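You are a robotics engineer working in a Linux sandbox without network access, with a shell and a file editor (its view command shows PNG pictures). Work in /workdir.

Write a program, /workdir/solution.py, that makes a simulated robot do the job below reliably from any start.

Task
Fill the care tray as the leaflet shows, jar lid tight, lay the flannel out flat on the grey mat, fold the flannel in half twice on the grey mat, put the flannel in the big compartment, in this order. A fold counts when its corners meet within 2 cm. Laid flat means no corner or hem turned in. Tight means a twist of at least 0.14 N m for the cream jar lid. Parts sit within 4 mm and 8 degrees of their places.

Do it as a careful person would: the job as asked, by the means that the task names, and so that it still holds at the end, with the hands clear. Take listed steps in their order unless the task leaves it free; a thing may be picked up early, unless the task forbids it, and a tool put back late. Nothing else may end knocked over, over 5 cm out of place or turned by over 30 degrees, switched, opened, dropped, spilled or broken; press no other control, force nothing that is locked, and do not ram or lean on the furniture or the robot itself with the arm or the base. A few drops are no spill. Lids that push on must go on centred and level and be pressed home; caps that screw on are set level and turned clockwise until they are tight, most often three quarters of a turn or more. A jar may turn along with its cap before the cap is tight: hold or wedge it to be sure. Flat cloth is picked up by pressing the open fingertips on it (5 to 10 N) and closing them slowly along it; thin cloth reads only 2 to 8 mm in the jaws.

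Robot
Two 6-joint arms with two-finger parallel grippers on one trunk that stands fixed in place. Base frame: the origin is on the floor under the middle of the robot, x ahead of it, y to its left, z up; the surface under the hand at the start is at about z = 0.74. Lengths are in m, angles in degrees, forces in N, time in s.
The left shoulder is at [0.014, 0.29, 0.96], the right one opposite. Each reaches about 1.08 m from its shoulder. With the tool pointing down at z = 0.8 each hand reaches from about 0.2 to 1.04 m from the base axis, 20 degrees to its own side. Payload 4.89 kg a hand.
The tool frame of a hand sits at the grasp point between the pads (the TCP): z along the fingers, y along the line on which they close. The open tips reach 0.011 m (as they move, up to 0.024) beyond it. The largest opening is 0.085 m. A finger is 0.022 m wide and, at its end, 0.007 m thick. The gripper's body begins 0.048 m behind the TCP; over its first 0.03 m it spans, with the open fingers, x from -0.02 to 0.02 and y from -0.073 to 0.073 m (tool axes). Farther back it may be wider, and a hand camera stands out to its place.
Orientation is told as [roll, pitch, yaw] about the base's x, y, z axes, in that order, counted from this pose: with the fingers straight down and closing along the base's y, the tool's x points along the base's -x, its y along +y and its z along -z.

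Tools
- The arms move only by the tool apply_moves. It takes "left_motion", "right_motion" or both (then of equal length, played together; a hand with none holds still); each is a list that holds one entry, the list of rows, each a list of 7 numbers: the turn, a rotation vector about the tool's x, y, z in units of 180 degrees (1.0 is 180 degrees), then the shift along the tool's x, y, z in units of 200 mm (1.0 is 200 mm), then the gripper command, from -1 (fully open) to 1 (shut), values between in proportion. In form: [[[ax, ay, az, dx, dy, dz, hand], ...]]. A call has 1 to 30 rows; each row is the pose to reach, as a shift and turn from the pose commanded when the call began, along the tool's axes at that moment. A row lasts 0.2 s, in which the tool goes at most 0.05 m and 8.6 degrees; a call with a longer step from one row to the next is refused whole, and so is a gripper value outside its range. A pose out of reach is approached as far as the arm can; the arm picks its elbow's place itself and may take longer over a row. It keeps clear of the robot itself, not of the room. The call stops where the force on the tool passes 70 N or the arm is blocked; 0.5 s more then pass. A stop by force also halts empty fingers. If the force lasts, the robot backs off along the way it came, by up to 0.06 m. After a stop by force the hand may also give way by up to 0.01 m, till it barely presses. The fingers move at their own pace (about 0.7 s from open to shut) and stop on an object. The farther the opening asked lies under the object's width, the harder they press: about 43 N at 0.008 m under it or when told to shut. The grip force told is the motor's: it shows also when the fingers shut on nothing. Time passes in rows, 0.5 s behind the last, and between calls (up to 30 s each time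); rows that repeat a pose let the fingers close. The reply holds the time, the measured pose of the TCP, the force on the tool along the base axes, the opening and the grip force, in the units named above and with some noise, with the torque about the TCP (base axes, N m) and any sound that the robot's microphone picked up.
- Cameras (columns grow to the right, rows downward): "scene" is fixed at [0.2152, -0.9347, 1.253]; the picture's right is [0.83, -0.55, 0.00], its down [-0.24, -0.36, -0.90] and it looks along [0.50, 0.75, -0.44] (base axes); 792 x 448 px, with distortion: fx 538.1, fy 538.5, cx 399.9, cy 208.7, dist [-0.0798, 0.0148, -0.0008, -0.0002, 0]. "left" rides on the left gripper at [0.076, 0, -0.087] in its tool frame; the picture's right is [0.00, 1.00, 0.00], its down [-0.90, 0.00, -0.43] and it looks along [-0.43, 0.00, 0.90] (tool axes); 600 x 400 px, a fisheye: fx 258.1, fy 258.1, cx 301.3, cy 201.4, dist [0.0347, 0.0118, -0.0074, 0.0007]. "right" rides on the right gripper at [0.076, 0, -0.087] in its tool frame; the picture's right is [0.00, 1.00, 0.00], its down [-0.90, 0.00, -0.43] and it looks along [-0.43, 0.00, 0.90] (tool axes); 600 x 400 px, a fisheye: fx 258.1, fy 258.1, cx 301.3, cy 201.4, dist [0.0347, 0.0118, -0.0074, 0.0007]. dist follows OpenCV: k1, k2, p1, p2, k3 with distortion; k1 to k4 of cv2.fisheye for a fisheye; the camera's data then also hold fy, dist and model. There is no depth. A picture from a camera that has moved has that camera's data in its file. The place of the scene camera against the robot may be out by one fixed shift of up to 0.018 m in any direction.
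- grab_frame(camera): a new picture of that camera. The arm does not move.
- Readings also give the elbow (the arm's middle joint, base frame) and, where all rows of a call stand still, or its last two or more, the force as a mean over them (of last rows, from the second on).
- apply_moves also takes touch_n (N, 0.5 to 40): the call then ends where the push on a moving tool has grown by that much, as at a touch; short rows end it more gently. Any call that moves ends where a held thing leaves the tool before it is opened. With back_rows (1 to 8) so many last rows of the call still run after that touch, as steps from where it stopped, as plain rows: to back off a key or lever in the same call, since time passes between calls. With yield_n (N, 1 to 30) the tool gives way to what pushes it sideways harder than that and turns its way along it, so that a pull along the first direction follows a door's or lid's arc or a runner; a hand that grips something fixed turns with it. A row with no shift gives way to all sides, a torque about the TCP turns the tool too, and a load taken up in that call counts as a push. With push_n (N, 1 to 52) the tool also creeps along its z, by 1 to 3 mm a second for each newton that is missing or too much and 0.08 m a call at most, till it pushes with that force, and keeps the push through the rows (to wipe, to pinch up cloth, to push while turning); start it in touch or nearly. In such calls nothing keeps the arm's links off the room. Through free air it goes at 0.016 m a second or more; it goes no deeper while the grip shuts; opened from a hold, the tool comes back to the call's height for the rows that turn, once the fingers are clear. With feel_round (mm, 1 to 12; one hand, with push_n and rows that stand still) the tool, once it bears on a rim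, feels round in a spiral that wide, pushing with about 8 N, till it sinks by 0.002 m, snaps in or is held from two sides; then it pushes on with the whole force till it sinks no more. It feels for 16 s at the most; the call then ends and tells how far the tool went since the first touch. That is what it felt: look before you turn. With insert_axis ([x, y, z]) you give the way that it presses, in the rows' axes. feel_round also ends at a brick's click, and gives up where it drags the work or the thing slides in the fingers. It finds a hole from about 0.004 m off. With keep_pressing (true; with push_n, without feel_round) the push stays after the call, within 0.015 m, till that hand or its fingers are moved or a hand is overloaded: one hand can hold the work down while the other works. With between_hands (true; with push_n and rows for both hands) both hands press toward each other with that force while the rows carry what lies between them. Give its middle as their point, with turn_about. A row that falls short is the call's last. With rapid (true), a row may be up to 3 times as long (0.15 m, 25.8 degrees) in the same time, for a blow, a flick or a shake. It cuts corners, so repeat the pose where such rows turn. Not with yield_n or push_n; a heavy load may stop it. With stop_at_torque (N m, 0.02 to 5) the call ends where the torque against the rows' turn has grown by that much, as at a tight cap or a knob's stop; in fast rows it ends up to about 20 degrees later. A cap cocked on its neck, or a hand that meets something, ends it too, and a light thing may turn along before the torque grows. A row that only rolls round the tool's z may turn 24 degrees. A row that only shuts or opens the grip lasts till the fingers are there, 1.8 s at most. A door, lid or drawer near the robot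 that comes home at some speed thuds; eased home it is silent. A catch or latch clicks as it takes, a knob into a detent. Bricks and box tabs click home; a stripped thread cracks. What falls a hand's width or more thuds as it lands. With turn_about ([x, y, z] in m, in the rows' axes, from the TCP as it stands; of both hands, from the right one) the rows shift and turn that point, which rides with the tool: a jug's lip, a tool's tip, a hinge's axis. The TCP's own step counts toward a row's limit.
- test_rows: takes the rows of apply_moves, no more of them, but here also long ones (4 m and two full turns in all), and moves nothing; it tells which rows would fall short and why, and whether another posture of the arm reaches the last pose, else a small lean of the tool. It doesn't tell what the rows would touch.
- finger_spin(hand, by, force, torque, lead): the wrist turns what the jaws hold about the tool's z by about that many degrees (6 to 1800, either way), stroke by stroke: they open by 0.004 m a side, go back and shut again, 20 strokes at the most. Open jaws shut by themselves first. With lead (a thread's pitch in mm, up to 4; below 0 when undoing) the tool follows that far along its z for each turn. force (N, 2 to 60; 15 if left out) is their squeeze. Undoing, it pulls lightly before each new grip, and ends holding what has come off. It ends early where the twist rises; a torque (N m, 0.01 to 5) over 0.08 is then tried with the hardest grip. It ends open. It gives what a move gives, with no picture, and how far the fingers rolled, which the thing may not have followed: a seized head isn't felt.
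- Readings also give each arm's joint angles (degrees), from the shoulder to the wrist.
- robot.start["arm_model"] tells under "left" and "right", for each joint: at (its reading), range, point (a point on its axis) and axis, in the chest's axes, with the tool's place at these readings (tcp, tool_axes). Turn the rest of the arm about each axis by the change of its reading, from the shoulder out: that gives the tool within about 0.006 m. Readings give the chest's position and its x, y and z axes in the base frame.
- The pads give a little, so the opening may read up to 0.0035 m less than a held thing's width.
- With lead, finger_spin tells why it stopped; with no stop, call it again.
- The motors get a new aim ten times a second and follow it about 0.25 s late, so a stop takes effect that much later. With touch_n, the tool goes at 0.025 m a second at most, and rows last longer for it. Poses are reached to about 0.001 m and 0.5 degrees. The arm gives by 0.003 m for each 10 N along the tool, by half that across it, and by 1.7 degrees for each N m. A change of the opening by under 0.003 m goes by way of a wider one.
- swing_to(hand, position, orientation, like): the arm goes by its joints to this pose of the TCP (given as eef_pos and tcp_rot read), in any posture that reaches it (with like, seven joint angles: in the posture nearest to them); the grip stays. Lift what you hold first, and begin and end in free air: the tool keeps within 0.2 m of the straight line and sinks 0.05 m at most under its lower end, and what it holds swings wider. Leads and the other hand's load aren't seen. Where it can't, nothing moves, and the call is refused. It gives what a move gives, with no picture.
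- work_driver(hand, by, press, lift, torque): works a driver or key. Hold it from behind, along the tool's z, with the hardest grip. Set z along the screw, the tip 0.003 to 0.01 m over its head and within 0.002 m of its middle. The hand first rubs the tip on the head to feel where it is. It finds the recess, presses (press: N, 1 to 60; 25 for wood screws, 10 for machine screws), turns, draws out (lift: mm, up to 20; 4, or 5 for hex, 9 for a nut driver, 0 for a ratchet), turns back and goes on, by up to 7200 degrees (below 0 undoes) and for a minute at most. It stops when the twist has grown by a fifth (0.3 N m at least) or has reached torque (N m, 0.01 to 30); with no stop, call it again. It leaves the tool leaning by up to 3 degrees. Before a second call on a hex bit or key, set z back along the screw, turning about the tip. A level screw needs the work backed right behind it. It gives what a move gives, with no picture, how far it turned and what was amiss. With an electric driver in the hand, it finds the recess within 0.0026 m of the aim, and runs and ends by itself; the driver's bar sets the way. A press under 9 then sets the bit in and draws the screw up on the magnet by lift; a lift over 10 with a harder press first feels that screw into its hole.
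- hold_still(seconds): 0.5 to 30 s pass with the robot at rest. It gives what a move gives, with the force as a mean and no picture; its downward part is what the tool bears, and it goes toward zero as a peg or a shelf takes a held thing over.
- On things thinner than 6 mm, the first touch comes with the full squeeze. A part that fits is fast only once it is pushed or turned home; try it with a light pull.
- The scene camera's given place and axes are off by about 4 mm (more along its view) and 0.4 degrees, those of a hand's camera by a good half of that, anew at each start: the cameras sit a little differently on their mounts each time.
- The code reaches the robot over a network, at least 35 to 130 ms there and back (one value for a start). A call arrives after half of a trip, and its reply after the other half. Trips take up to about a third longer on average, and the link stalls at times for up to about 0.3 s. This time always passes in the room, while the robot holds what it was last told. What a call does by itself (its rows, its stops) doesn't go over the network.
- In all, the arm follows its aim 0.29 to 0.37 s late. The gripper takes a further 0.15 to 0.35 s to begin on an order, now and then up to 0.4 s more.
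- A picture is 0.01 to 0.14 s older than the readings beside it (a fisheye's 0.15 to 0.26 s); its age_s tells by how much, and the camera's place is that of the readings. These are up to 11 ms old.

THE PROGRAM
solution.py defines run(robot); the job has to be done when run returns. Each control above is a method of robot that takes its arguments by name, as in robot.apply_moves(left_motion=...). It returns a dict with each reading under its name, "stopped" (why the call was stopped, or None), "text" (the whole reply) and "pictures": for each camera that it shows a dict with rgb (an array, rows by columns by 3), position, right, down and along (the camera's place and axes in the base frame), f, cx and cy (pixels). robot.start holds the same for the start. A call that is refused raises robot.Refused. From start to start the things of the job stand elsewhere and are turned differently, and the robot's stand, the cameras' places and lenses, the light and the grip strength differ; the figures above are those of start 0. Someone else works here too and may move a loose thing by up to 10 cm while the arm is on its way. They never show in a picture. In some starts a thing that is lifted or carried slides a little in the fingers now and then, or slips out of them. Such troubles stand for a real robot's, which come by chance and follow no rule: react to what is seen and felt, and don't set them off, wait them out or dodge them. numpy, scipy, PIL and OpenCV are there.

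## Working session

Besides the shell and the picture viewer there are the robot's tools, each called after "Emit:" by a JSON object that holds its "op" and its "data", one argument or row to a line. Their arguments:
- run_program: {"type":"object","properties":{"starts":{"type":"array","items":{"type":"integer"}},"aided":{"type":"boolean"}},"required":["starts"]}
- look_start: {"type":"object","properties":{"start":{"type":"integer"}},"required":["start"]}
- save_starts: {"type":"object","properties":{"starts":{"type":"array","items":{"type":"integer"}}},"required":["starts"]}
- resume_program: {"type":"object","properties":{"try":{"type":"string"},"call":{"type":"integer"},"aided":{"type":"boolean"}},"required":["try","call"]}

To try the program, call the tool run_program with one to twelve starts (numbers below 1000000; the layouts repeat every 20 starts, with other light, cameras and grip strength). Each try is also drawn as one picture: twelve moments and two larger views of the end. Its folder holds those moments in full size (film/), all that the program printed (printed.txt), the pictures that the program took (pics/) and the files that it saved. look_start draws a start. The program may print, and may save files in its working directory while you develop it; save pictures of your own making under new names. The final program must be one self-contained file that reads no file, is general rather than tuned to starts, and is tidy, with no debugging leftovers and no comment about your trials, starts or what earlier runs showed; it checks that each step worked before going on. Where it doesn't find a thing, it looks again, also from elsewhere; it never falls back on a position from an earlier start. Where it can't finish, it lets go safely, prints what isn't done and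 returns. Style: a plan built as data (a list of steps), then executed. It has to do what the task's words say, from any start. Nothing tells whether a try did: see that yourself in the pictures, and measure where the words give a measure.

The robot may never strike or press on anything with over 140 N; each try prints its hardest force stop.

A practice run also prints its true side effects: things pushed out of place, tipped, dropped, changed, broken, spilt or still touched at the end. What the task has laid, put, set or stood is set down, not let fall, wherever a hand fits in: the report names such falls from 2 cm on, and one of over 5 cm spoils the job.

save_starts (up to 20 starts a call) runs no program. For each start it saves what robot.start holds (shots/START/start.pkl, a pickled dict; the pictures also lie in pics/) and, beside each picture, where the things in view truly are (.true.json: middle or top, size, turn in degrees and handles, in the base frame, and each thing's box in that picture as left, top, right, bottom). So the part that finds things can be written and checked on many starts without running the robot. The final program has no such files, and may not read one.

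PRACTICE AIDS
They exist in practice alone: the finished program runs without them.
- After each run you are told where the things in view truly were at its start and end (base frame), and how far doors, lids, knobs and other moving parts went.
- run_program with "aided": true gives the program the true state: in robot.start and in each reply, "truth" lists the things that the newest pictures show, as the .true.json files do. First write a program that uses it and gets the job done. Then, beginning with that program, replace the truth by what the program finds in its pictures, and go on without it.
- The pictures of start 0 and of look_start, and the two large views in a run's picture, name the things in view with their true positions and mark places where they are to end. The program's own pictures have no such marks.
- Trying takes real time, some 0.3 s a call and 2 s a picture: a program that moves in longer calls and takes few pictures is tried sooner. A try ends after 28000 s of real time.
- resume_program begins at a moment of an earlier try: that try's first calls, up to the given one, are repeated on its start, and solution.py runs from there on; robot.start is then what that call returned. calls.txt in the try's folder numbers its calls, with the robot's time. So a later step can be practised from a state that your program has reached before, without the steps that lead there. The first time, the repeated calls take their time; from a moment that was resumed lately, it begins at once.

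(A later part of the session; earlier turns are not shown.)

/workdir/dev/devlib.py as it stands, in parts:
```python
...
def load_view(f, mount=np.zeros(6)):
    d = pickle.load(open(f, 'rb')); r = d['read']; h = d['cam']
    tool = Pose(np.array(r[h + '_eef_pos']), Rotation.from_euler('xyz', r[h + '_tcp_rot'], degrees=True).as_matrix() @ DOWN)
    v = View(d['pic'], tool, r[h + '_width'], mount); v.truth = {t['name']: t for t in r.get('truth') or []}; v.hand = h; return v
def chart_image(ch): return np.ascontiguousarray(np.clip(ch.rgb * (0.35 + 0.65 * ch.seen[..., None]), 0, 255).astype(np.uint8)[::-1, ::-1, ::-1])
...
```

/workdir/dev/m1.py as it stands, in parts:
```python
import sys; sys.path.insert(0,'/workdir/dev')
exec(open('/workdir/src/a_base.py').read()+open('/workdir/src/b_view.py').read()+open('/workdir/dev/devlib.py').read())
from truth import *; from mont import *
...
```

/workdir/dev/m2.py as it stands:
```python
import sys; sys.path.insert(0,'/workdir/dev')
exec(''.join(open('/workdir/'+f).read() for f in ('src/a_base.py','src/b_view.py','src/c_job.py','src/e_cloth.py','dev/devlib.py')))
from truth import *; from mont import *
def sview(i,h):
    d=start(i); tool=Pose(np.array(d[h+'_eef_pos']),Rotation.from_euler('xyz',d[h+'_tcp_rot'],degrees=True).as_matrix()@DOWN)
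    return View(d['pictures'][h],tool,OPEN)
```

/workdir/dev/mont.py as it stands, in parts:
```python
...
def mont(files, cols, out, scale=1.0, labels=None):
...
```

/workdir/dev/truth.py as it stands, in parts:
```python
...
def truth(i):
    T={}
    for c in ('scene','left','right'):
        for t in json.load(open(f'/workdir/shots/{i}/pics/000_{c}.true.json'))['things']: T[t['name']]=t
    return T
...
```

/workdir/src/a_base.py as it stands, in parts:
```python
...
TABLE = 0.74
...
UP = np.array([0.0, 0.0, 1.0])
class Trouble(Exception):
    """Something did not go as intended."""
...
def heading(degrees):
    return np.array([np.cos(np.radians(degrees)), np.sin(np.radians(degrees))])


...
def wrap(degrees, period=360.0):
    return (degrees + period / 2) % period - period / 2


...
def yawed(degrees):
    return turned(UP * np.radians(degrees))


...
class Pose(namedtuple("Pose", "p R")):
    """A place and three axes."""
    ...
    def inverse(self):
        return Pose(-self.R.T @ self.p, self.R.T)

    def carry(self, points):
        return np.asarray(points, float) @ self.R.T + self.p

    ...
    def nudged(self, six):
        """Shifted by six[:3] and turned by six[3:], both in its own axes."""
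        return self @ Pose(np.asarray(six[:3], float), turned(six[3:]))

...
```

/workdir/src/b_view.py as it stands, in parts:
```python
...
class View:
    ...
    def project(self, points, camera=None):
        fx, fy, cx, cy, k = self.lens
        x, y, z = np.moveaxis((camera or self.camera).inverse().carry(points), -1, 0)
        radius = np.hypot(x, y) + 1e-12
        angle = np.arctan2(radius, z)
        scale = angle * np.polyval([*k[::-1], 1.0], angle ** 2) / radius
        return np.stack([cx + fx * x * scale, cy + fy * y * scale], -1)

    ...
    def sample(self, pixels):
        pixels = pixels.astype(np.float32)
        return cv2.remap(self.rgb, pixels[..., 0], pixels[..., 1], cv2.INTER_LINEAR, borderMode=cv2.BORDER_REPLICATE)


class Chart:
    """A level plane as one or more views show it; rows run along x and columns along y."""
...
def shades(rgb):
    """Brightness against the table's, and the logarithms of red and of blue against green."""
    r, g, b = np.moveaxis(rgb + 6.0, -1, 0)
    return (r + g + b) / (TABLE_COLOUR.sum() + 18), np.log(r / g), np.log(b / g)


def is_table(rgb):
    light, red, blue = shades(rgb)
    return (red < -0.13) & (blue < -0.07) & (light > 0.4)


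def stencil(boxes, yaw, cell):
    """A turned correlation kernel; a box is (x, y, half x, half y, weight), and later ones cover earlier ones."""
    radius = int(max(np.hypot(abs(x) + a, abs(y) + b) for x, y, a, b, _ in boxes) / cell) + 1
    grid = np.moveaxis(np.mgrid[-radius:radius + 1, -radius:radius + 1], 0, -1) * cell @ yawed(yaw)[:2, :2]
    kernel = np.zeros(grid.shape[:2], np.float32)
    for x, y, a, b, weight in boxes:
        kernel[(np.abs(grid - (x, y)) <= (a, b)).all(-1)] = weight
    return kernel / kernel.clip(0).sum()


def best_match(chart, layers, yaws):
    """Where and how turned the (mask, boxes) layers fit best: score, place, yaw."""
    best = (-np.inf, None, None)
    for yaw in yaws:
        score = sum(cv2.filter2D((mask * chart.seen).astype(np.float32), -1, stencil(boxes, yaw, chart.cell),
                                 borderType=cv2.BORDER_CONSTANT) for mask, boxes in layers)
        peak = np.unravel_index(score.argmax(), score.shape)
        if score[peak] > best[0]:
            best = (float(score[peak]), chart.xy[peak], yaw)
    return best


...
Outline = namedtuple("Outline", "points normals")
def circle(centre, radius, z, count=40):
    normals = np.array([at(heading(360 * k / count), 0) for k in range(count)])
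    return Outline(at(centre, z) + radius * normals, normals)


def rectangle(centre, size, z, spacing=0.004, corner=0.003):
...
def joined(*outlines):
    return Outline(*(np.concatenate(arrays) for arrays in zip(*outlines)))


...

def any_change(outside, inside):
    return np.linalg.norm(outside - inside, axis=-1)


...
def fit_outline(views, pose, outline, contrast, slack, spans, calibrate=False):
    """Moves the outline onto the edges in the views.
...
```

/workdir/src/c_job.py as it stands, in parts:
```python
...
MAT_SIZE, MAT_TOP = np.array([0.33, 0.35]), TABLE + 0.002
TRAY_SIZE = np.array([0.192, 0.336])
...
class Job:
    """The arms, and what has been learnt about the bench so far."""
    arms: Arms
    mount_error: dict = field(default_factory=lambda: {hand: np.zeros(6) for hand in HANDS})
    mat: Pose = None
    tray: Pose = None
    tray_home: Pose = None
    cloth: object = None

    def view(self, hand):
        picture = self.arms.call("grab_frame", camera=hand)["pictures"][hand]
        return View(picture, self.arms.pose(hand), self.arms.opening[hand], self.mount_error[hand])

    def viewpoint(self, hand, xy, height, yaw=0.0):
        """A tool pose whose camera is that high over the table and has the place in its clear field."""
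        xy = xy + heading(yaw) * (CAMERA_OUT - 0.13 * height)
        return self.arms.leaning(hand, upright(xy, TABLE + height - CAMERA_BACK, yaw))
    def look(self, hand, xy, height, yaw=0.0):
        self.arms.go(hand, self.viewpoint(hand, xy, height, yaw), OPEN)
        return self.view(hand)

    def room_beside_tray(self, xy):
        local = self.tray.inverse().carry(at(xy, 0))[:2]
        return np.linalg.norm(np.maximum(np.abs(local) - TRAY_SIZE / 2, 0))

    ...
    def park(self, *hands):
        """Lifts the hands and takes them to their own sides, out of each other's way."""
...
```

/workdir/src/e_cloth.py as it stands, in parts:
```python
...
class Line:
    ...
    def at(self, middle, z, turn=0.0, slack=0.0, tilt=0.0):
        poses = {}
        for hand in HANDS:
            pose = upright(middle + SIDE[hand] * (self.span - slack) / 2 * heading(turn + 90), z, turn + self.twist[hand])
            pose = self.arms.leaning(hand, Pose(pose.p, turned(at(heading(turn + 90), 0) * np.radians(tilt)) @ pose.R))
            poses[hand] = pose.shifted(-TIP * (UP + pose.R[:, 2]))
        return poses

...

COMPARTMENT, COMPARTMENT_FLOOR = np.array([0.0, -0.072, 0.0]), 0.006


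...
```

```bash
cd /workdir
cat > src/d_tray.py <<'E'
# ---------------------------------------------------------------- the tray and its parts

INSERT_TOP, POCKET_FLOOR, RIM, COMPARTMENT_FLOOR = 0.029, 0.020, 0.032, 0.006
INSERT, INSERT_SIZE = np.array([0.0, 0.092, 0.0]), np.array([0.18, 0.138])
COMPARTMENT, COMPARTMENT_SIZE = np.array([0.0, -0.072, 0.0]), np.array([0.18, 0.18])
PLAY = 0.003                # by so much a pocket is wider than its part
BENCH_WIDTH = 0.655         # from the middle of the mat to the board of other work on the right


def between(values, low, high):
    return (values > low) & (values < high)


def black(light, red, blue):
    return (between(red, -0.08, 0.1) & between(blue, -0.17, 0.03)) * np.interp(light, (0.65, 0.8, 1.3, 1.6), (1, 0.7, 0.6, 0))


def brown(light, red, blue):
    return between(blue, -0.7, -0.03) * np.interp(red, (0.04, 0.1, 0.22, 0.32), (0, 0.5, 0.6, 1))


def ochre(light, red, blue):
    return (blue < -0.47) & between(red, -0.12, 0.29) & (light > 0.7)


def beech(light, red, blue):
    return between(blue, -0.48, -0.23) & between(red, -0.04, 0.27) & (light > 1.05)


def white(light, red, blue):
    return (between(red, -0.1, 0.09) & between(blue, -0.35, 0.04)) * np.interp(light, (1.1, 1.5), (0, 1))


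def azure(light, red, blue):
    return (blue > 0.05) & (red < -0.13)


@dataclass(frozen=True)
class Part:
    """A thing for the tray. Its pose is that of the middle of its underside."""
    name: str
    size: tuple
    height: float           # of its widest section
    symmetry: int           # the turn after which it looks the same; 0 if it is round
    colour: object
    pocket: tuple           # in the tray's frame
    grip_height: float      # where the fingertips go

    def outline(self, z, grown=0.0, centre=(0.0, 0.0)):
        if not self.symmetry:
            return circle(centre, (self.size[0] + grown) / 2, z)
        return rectangle(np.array(centre), np.add(self.size, grown), z, 0.003, 0.004)

    def distance(self, pose, points):
        """How far points are from its footprint."""
        local = pose.inverse().carry(points)[..., :2]
        if not self.symmetry:
            return np.linalg.norm(local, axis=-1) - self.size[0] / 2
        return np.linalg.norm(np.maximum(np.abs(local) - np.array(self.size) / 2, 0), axis=-1)


BLACK_TIN = Part("black polish tin", (0.054, 0.054), 0.023, 0, black, (-0.0561, 0.0598), 0.012)
BROWN_TIN = Part("brown polish tin", (0.054, 0.054), 0.023, 0, brown, (0.0561, 0.0598), 0.012)
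SUEDE = Part("suede block", (0.021, 0.05), 0.026, 180, ochre, (0.0, 0.0598), 0.012)
BRUSH = Part("horsehair brush", (0.1, 0.034), 0.032, 180, beech, (-0.0299, 0.1298), 0.014)
JAR = Part("shoe cream jar", (0.044, 0.044), 0.033, 90, white, (0.0591, 0.1282), 0.015)
LID = Part("cream jar lid", (0.041, 0.041), 0.014, 0, azure, JAR.pocket, 0.003)
PARTS = (BLACK_TIN, BROWN_TIN, SUEDE, BRUSH, JAR, LID)
JAR_TOP, NECK = 0.044, 0.036


def pockets(parts):
    return joined(*(part.outline(INSERT_TOP, PLAY, part.pocket) for part in parts))


def tray_edges(job):
    """The edges of the tray that are darker on their inner side, or would be if it were inside out."""
    border = rectangle(INSERT[:2], INSERT_SIZE, INSERT_TOP + 0.001, 0.008)
    empty = [part for part in PARTS if part is not LID and part not in job.seated]
    return joined(Outline(border.points, -border.normals), *([pockets(empty)] if empty else []))


def spot_tray(job, views):
    chart = Chart(views, job.mat.xy + (-0.5, -BENCH_WIDTH), job.mat.xy + (0.5, 0.2), TABLE + RIM, 0.004)
    light, red, blue = shades(chart.rgb)
    beige = between(red, -0.06, 0.14) & between(blue, -0.36, -0.12) & (light > 0.9)
    wood = between(red, 0.1, 0.5) & (light < 1.15)
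    insert, compartment = (*INSERT[:2], *INSERT_SIZE / 2), (*COMPARTMENT[:2], *COMPARTMENT_SIZE / 2)
    layers = [(beige, [(*compartment, -1.0), (*insert, 1.0)]),
              (wood, [(*insert, -1.0), (*compartment, 1.0)]),
              (-1.0 * is_table(chart.rgb), [(0, 0, *TRAY_SIZE / 2, 1.0)])]
    _, _, yaw = best_match(chart, layers, range(0, 360, 12))
    score, xy, yaw = best_match(chart, layers, np.arange(yaw - 10, yaw + 11, 2))
    return Pose(at(xy, TABLE), yawed(yaw)) if score > 0.8 else None


def fit_tray(job, views, pose, first_span, calibrate=False):
    spans = [span for span in (0.012, 0.006, 0.003, 0.002) if span <= first_span]
    lift = 0.0 if calibrate else 0.0005
    return fit_outline(views, pose, tray_edges(job), brighter_outside, (0.01, 0.01, lift, 0.004, 0.004, 0.05), spans, calibrate)


def survey(job, attempt=0):
    """Pictures of the right side of the bench; further attempts look from other sides."""
    job.park("left")
    yaw = (0, 50, -50)[attempt % 3]
    job.survey = [job.look("right", job.mat.xy + offset, 0.4, yaw) for offset in ((-0.2, -0.4), (0.14, -0.42), (0.0, -0.22))]
    return job.survey


def find_tray(job):
    """Finds the tray with the right camera; the first time also that camera's error on its mount."""
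    calibrate = job.tray is None
    for attempt in range(3):
        rough = spot_tray(job, survey(job, attempt))
        if rough is None:
            continue
        middle = rough.carry(INSERT)[:2]
        looks = ((0.0, 0.3, -80), (0.05, 0.21, 0), (0.05, 0.21, 80)) if calibrate else ((0.0, 0.24, 0),)
        views = [job.look("right", middle - back * heading(yaw), height, yaw) for back, height, yaw in looks]
        fit = fit_tray(job, views, rough, 0.012, calibrate)
        log('TRAY', fit.pose.p, fit.pose.yaw, fit.support, fit.mount_error)
        if fit.support > 0.55:
            job.tray = fit.pose
            if calibrate:
                job.mount_error["right"] = fit.mount_error
            return
    raise Trouble("the care tray is not to be seen")


def follow_tray(job, view):
    """Brings the tray's pose up to date from a close view; tells whether it still was about there."""
    fit = fit_tray(job, [view], job.tray, 0.003)
    log('FOLLOW', (job.tray.inverse() @ fit.pose).carry(INSERT) - INSERT, fit.support)
    if fit.support > 0.45:
        job.tray = fit.pose
    return fit.support > 0.45


def seat_of(job, part):
    """The pose that a part has in its pocket."""
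    return job.tray @ Pose(at(part.pocket, POCKET_FLOOR), np.eye(3))


def ground(job, xy):
    """The height of whatever a part at this place stands on."""
    local = job.tray.inverse().carry(at(xy, 0))
    if job.room_beside_tray(xy) == 0:
        return job.tray.p[2] + (INSERT_TOP if local[1] > 0.02 else COMPARTMENT_FLOOR)
    return MAT_TOP if (np.abs(xy - job.mat.xy) < MAT_SIZE / 2).all() else TABLE


# ---------------------------------------------------------------- finding the parts

def spot_part(job, part, views, low, high):
    """The best match of a part's colour and shape in a region, over all views that show it: score and pose."""
    charts = [Chart([view], low, high, TABLE + part.height, 0.002) for view in views]
    chart = Chart(views, low, high, TABLE + part.height, 0.002)
    count = np.maximum(sum(each.seen * 1.0 for each in charts), 1)
    colour = sum(part.colour(*shades(each.rgb)) * each.seen for each in charts) / count
    table = sum(is_table(each.rgb) * each.seen * 1.0 for each in charts) / count
    points = np.dstack([chart.xy, np.zeros(chart.seen.shape)])
    for other in job.seated:
        colour[other.distance(seat_of(job, other), points) < 0.008] = 0
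    a, b = np.array(part.size) / 2
    layers = [(colour, [(0, 0, a + 0.02, b + 0.02, -0.6), (0, 0, a + 0.008, b + 0.008, 0.0), (0, 0, a, b, 1.0)]),
              (-0.5 * table, [(0, 0, a, b, 1.0)])]
    score, xy, yaw = best_match(chart, layers, range(0, part.symmetry or 1, 6), not part.symmetry)
    return score, Pose(at(xy, ground(job, xy)), yawed(yaw))


def silhouette(part, pose, view):
    """The part's outline as a camera sees it: its top, but its foot where a side faces the camera."""
    top = part.outline(part.height)
    facing = ((pose.inverse().carry(view.camera.p) - top.points) * top.normals).sum(1) > 0
    return Outline(top.points - np.outer(facing, UP) * part.height, top.normals)


def fit_part(part, view, pose, slack, spans):
    for span in spans:
        fit = fit_outline([view], pose, silhouette(part, pose, view), leaves_background, slack, [span])
        pose = fit.pose
    return fit
E
python3 - <<'E'
s=open('/workdir/src/b_view.py').read()
s=s.replace('''def stencil(boxes, yaw, cell):
    """A turned correlation kernel; a box is (x, y, half x, half y, weight), and later ones cover earlier ones."""''','''def stencil(boxes, yaw, cell, discs):
    """A turned correlation kernel; a box is (x, y, half x, half y, weight), and later ones cover earlier ones."""''')
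s=s.replace('''        kernel[(np.abs(grid - (x, y)) <= (a, b)).all(-1)] = weight''','''        kernel[np.linalg.norm((grid - (x, y)) / (a, b), 2 if discs else np.inf, axis=-1) <= 1] = weight''')
s=s.replace("def best_match(chart, layers, yaws):","def best_match(chart, layers, yaws, discs=False):").replace("stencil(boxes, yaw, chart.cell),","stencil(boxes, yaw, chart.cell, discs),")
s=s.replace('''def any_change(outside, inside):
    return np.linalg.norm(outside - inside, axis=-1)
''','''def leaves_background(outside, inside):
    def unlike(colours):
        return 60 * np.tanh(np.linalg.norm(colours - outside[:, -1:], axis=-1) / 60)

    return unlike(inside) - unlike(outside)
''')
open('/workdir/src/b_view.py','w').write(s)
s=open('/workdir/src/c_job.py').read()
s=s.replace("    cloth: object = None\n","    survey: list = field(default_factory=list)\n    places: dict = field(default_factory=dict)\n    seated: list = field(default_factory=list)\n    cloth: object = None\n")
open('/workdir/src/c_job.py','w').write(s)
s=open('/workdir/src/e_cloth.py').read()
s=s.replace("COMPARTMENT, COMPARTMENT_FLOOR = np.array([0.0, -0.072, 0.0]), 0.006\n","")
open('/workdir/src/e_cloth.py','w').write(s)
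s=open('/workdir/dev/m2.py').read()
s=s.replace("'src/e_cloth.py'","'src/d_tray.py','src/e_cloth.py'")
open('/workdir/dev/m2.py','w').write(s)
E
cat > /tmp/g.py <<'E'
exec(open('/workdir/dev/m2.py').read())
import glob,time
log=lambda *a:None
ims=[]; E={}
for s in (0,2,3,5,7,12,15,16):
    fs=sorted(glob.glob(f'/workdir/runs/027_start{s}/p*.pkl')); V=[load_view(f) for f in fs]; T=V[-1].truth
    job=Job(None); job.mat=Pose(np.array(truth(s)['grey mat']['top']),yawed(0)); t0=time.time()
    rough=spot_tray(job,V[:3]); t=T['care tray']; tt=Pose(at(t['centre'],TABLE),yawed(t['yaw']))
    fit=fit_tray(job,V[3:6],rough,0.012,True); job.tray=fit.pose
    print(s,'rough',np.round((tt.inverse()@rough).p*1e3),round((tt.inverse()@rough).yaw),'fit',np.round(((tt.inverse()@fit.pose).carry(INSERT)-INSERT)*1e3,1),round((tt.inverse()@fit.pose).yaw,1),round(fit.support,2),np.round(fit.mount_error*[1e3,1e3,1e3,57,57,57],1),round(time.time()-t0,1))
    for v in V: v.camera=v.told.nudged(fit.mount_error)
    f2=fit_tray(job,[V[6]],fit.pose,0.003); print('   check view',np.round(((fit.pose.inverse()@f2.pose).carry(INSERT)-INSERT)*1e3,1),round(f2.support,2))
    for part,v in zip(PARTS,V[7:]):
        t=T[part.name]; tp=Pose(at(t['centre'],TABLE),yawed(t['yaw']))
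        sc,p=spot_part(job,part,V[:3],job.mat.xy+(-0.48,-BENCH_WIDTH),job.mat.xy+(0.45,0.15))
        sc2,p2=spot_part(job,part,[v],p.xy-0.07,p.xy+0.07)
        f=fit_part(part,v,p2,(0.01,0.01,0,0,0,0.2*bool(part.symmetry)),(0.006,0.003,0.002))
        e=(f.pose.p-tp.p)@v.tool.R*1e3; ye=wrap(f.pose.yaw-tp.yaw,part.symmetry) if part.symmetry else 0
        E.setdefault(part.name,[]).append([*e[:2],ye,f.support,sc,sc2,np.linalg.norm(p.xy-tp.xy)*1e3])
        im=np.ascontiguousarray(cv2.resize(v.rgb.clip(0,255).astype(np.uint8)[...,::-1],None,fx=2,fy=2))
        for q in v.project(f.pose.carry(silhouette(part,f.pose,v).points)): cv2.circle(im,(int(q[0]*2+1),int(q[1]*2+1)),1,(0,0,255),-1)
        c=(v.project(tp.carry((0,0,0.015)))*2).astype(int); ims.append(im[max(c[1]-170,0):c[1]+170,c[0]-150:c[0]+150])
np.set_printoptions(linewidth=200,suppress=True)
for k,e in E.items(): print(k); print(np.round(np.array(e).T,2))
mont(ims[:24],6,'/workdir/view/a.png',1.0)
E
python3 /tmp/g.py
```

```text
0 rough [-1. -2.  0.] -1 fit [-0.4 -0.4  0.5] 0.4 0.9 [-0.1 -0.2 -0.5 -0.2  0.  -0.3] 0.5
   check view [ 0.3 -0.2 -0.3] 0.94
2 rough [-2. -1.  0.] 1 fit [-0.6  0.  -0.4] -1.1 0.91 [ 0.9  0.4 -2.2  0.2 -0.3  0.7] 0.5
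   check view [-0.4 -0.3 -0. ] 0.96
3 rough [4. 2. 0.] 1 fit [0.6 0.1 0.5] -0.7 0.94 [ 0.2 -0.8 -3.  -0.3  0.1  0.1] 0.5
   check view [-0.2  0.1  0.2] 0.92
5 rough [-0.  0.  0.] -1 fit [ 0.9 -0.4  0.6] -0.1 0.92 [-2.  -0.4  1.6 -0.1  0.3 -0.4] 0.5
   check view [ 0.3 -0.8 -0.1] 0.94
7 rough [-2. -2.  0.] 0 fit [0.8 0.1 0.2] -0.9 0.9 [ 2.2 -2.1 -3.  -0.2 -0.1  0.8] 0.5
   check view [ 0.1 -0.2  0.1] 0.91
12 rough [-1.  0.  0.] -2 fit [-0.8  0.5  0.9] -0.2 0.93 [ 0.7 -0.2 -1.2 -0.2  0.2  0. ] 0.5
   check view [-0.1  0.1 -0. ] 0.92
15 rough [ 0. -2.  0.] -1 fit [-0.4  0.3  0.7] 0.0 0.91 [ 0.8  1.8 -0.5 -0.5  0.  -0.1] 0.5
   check view [-0.3 -0.1 -0.1] 0.93
16 rough [-1. -0.  0.] 0 fit [0.8 0.4 0.2] 0.2 0.91 [ 0.4 -1.9 -0.5 -0.3  0.3 -0.5] 0.5
   check view [ 0.2  0.4 -0.1] 0.91
black polish tin
[[   0.83    0.4    -0.53   -0.8   249.17  383.87    1.61    0.19]
 [   0.43    0.38   -0.14    0.86 -373.46 -409.75    0.17    0.67]
 [   0.      0.      0.      0.      0.      0.      0.      0.  ]
 [   0.62    0.6     0.68    0.82    0.      0.      0.6     0.68]
 [   0.79    0.67    0.64    0.88    0.71    0.7     0.8     0.61]
 [   0.71    0.72    0.81    0.75    0.      0.      0.65    0.65]
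 [   2.24    3.16    1.      1.41  351.73  469.69    3.16    2.  ]]
brown polish tin
[[   0.38    0.66   -0.6    -0.56   -1.66   -1.17   -0.51 -312.03]
 [   0.91   -0.34   -0.12    1.4    -0.79   -0.17    0.13  323.76]
 [   0.      0.      0.      0.      0.      0.      0.      0.  ]
 [   0.57    0.55    0.72    0.62    0.55    0.8     0.55    0.  ]
 [   0.93    0.92    0.95    0.67    0.85    0.9     0.84    0.55]
 [   0.9     0.87    0.92    0.91    0.87    0.87    0.89    0.  ]
 [   1.      2.      2.83    3.61    2.83    1.      2.24  543.66]]
suede block
[[ 0.06  0.71 -0.14 -0.04  0.52  1.09 -0.22  0.33]
 [ 0.5  -0.3  -0.21 -0.03  0.51  0.6   0.6   0.13]
 [ 0.65 -1.83 -0.47  0.21 -0.45 -0.14  0.29  0.67]
 [ 0.86  0.7   0.84  0.95  0.61  0.66  0.86  0.7 ]
 [ 0.9   0.81  0.89  0.98  0.87  0.99  0.88  0.96]
 [ 0.96  0.97  0.96  0.99  0.97  0.98  0.99  0.98]
 [ 2.24  5.39  3.16  2.24  5.    2.83  3.16  5.39]]
horsehair brush
[[ 1.72  0.7   0.97  1.    2.68  1.07  2.04  1.66]
 [ 1.27  0.38  0.68  0.71  0.48 -0.4   0.09  0.37]
 [ 0.19 -0.01 -0.3   0.02 -0.89  0.35  0.19  0.22]
 [ 0.9   0.62  0.93  0.94  0.56  0.88  0.68  0.79]
 [ 0.97  0.92  0.81  0.72  0.92  0.94  0.91  0.9 ]
 [ 0.67  0.89  0.88  0.76  0.85  0.69  0.89  0.78]
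 [ 2.    3.16  1.41  2.    1.    3.    0.    3.61]]
shoe cream jar
[[-0.89  0.66 -2.68 -1.55 -1.46 -1.34 -1.83 -1.53]
 [ 0.03  0.11 -0.55 -0.54  0.13  0.33  0.54  0.46]
 [-0.28 -1.58  0.2   0.17 -0.05 -0.33  0.12  0.3 ]
 [ 0.79  0.58  0.79  0.73  0.67  0.71  0.75  0.65]
 [ 0.94  0.83  0.94  0.93  0.86  0.94  0.91  0.91]
 [ 0.9   0.75  0.83  0.8   0.71  0.86  0.8   0.82]
 [ 1.41  4.12  2.24  2.83  2.24  1.    1.    2.24]]
cream jar lid
[[ 0.75 -0.16 -0.43 -0.31  0.98  0.26 -0.56  1.16]
 [ 0.71  0.51 -0.23  0.49 -0.4   0.44  0.21  0.22]
 [ 0.    0.    0.    0.    0.    0.    0.    0.  ]
 [ 0.92  0.8   0.95  0.92  0.92  0.98  0.88  0.95]
 [ 0.95  0.95  0.97  0.97  0.95  0.99  0.95  0.95]
 [ 0.98  0.97  0.99  0.98  0.97  0.99  0.98  0.98]
 [ 0.    6.71  1.41  1.41  3.61  2.24  1.    1.41]]
```

View /workdir/view/a.png

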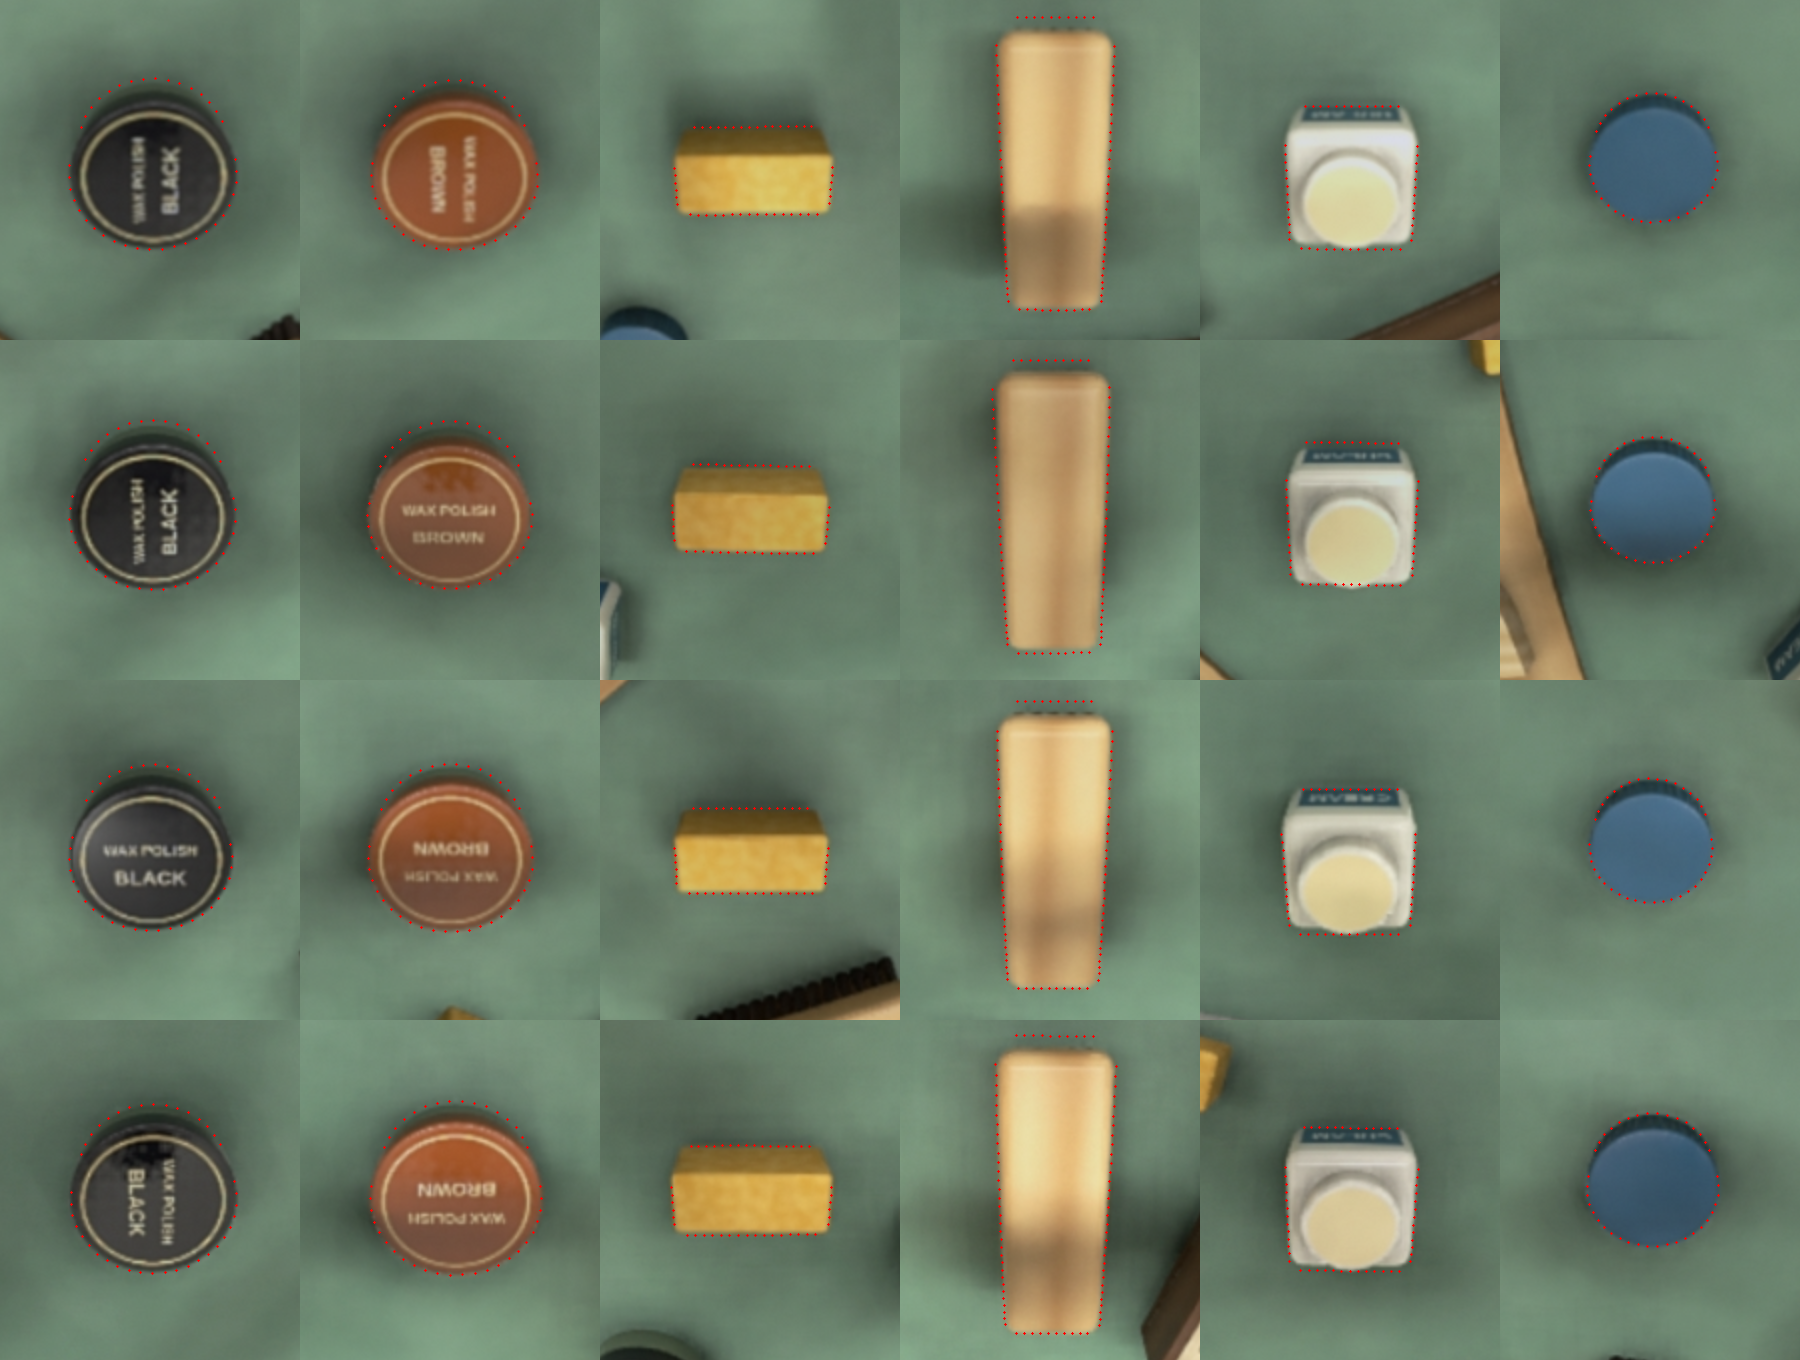

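```bash
cd /workdir && python3 - <<'E'
s=open('/workdir/src/d_tray.py').read()
s=s.replace('''    height: float           # of its widest section
''','''    band: tuple             # from what height to what height it shows that size
    height: float
''')
s=s.replace('(0.054, 0.054), 0.023, 0, black','(0.054, 0.054), (0.014, 0.0225), 0.023, 0, black').replace('(0.054, 0.054), 0.023, 0, brown','(0.054, 0.054), (0.014, 0.0225), 0.023, 0, brown')
s=s.replace('(0.021, 0.05), 0.026,','(0.021, 0.05), (0.001, 0.0255), 0.026,').replace('(0.1, 0.034), 0.032,','(0.1, 0.034), (0.018, 0.03), 0.032,').replace('(0.044, 0.044), 0.033,','(0.044, 0.044), (0.002, 0.029), 0.044,').replace('(0.041, 0.041), 0.014,','(0.041, 0.041), (0.0, 0.0135), 0.014,')
s=s.replace('TABLE + part.height, 0.002','TABLE + part.band[1], 0.002').replace("top = part.outline(part.height)","top = part.outline(part.band[1])").replace("np.outer(facing, UP) * part.height","np.outer(facing, UP) * np.ptp(part.band)")
s=s.replace("JAR_TOP, NECK = 0.044, 0.036","NECK = 0.036")
s=s.replace('''    a, b = np.array(part.size) / 2
    layers = [(colour, [(0, 0, a + 0.02, b + 0.02, -0.6), (0, 0, a + 0.008, b + 0.008, 0.0), (0, 0, a, b, 1.0)]),
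              (-0.5 * table, [(0, 0, a, b, 1.0)])]
''','''    colour[(chart.xy[..., 0] > job.mat.p[0] + MAT_SIZE[0] / 2) & (chart.xy[..., 1] > job.mat.p[1] - LEAFLET_REACH)] = 0
    a, b = np.array(part.size) / 2
    ring, gap, body = ((0, 0, a + more, b + more) for more in (0.02, 0.008, 0.0))
    layers = [(colour, [(*ring, -0.6), (*gap, 0.0), (*body, 1.0)]),
              (0.4 * table, [(*ring, 1.0), (*gap, 0.0), (*body, -1.5)])]
''')
s=s.replace("BENCH_WIDTH = 0.655 ","LEAFLET_REACH = 0.24        # so far to the right of the mat's middle the leaflet behind it may show\nBENCH_WIDTH = 0.655 ")
open('/workdir/src/d_tray.py','w').write(s)
s=open('/tmp/g.py').read()
s=s.replace("        e=(f.pose","        if np.linalg.norm(p.xy-tp.xy)>0.01: print('MISS',part.name,p.p,sc,job.mat.p,spot_part(job,part,V[:3],tp.xy-0.06,tp.xy+0.06)[0])\n        e=(f.pose").replace("print(s,'rough'","(s,'rough'").replace("; print('   check view'",";('   check view'")
s=s.replace("print(np.round(np.array(e).T,2))","e=np.array(e); print(' mean',np.round(e.mean(0),2),'sd',np.round(e.std(0),2)[:3],'min',np.round(e.min(0),2)[3:6])")
open('/tmp/g.py','w').write(s)
E
python3 /tmp/g.py
```

```text
MISS brown polish tin [ 0.918 -0.078  0.746] 0.7280446290969849 [0.628 0.195 0.742] 0.5919889807701111
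black polish tin
 mean [0.14 0.35 0.   0.84 1.08 1.1  1.8 ] sd [0.64 0.25 0.  ] min [0.65 0.86 0.99]
brown polish tin
 mean [-39.59  40.7    0.     0.69   1.18   1.13  70.35] sd [103.68 107.26   0.  ] min [0.   0.73 0.  ]
suede block
 mean [ 0.1   0.3  -0.12  0.92  1.28  1.37  3.91] sd [0.25 0.39 0.57] min [0.8  1.2  1.34]
horsehair brush
 mean [ 0.04  0.43 -0.19  0.87  1.26  1.21  1.71] sd [0.64 0.45 0.43] min [0.76 1.1  1.09]
shoe cream jar
 mean [-1.55 -0.04 -0.28  0.68  1.29  1.23  1.39] sd [0.73 0.71 0.52] min [0.48 1.23 1.14]
cream jar lid
 mean [0.07 0.26 0.   0.93 1.36 1.38 2.36] sd [0.62 0.36 0.  ] min [0.85 1.31 1.36]
```

```bash
cd /workdir && cat > /tmp/j.py <<'E'
exec(open('/workdir/dev/m2.py').read())
import glob,dataclasses
log=lambda *a:None
D=[]
for s in (0,2,3,5,7,12,15,16):
    fs=sorted(glob.glob(f'/workdir/runs/027_start{s}/p*.pkl')); V=[load_view(f) for f in fs]; T=V[-1].truth
    job=Job(None); job.mat=Pose(np.array(truth(s)['grey mat']['top']),yawed(0))
    fit=fit_tray(job,V[3:6],spot_tray(job,V[:3]),0.012,True)
    for v in V: v.camera=v.told.nudged(fit.mount_error)
    t=T[JAR.name]; D.append((V[11],Pose(at(t['centre'],TABLE),yawed(t['yaw']))))
    if s==16:
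        t=T[BROWN_TIN.name]; ims=[chart_image(Chart([v],np.array(t['centre'][:2])-0.06,np.array(t['centre'][:2])+0.06,0.763,0.0004)) for v in V[:3]]
for band in ((0.002,0.029),(0.006,0.031),(0.006,0.034),(0.009,0.034),(0.009,0.031),(0.012,0.034)):
  for size in (0.044,0.043):
    part=dataclasses.replace(JAR,band=band,size=(size,size)); E=[]
    for v,tp in D:
        f=fit_part(part,v,tp,(0.01,0.01,0,0,0,0.2),(0.006,0.003,0.002)); E.append([*((f.pose.p-tp.p)@v.tool.R*1e3)[:2],f.support])
    print(band,size,np.round(np.mean(E,0),2),np.round(np.std(E,0),2))
for v,tp in D[:3]:
    pts=np.stack(np.meshgrid(np.arange(-0.03,0.03,0.0002),np.arange(0.03,-0.03,-0.0002)),-1); pts=np.concatenate([pts,0*pts[...,:1]+0.044],-1)
    im=np.ascontiguousarray(v.sample(v.project(tp.carry(pts))).clip(0,255).astype(np.uint8)[...,::-1]); cv2.circle(im,(150,150),90,(0,0,255),1); cv2.circle(im,(150,150),80,(255,0,0),1); ims.append(im)
mont(ims,6,'/workdir/view/a.png',1.0)
E
python3 /tmp/j.py
```

```text
(0.002, 0.029) 0.044 [-1.56  0.07  0.69] [0.66 0.58 0.13]
(0.002, 0.029) 0.043 [-2.64 -0.22  0.51] [1.46 0.94 0.08]
(0.006, 0.031) 0.044 [-0.44  0.07  0.76] [0.62 0.45 0.11]
(0.006, 0.031) 0.043 [-1.8  0.3  0.5] [1.98 0.67 0.08]
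(0.006, 0.034) 0.044 [0.22 0.05 0.77] [0.34 0.4  0.09]
(0.006, 0.034) 0.043 [0.67 0.11 0.79] [0.35 0.5  0.1 ]
(0.009, 0.034) 0.044 [1.09 0.06 0.83] [0.3  0.39 0.06]
(0.009, 0.034) 0.043 [0.72 0.06 0.69] [0.8  0.55 0.16]
(0.009, 0.031) 0.044 [-2.2  0.   0.7] [2.17 0.53 0.09]
(0.009, 0.031) 0.043 [-3.49  0.43  0.48] [1.74 0.8  0.04]
(0.012, 0.034) 0.044 [1.51 0.05 0.77] [0.59 0.38 0.08]
(0.012, 0.034) 0.043 [-1.04  0.08  0.67] [2.69 0.45 0.13]
```

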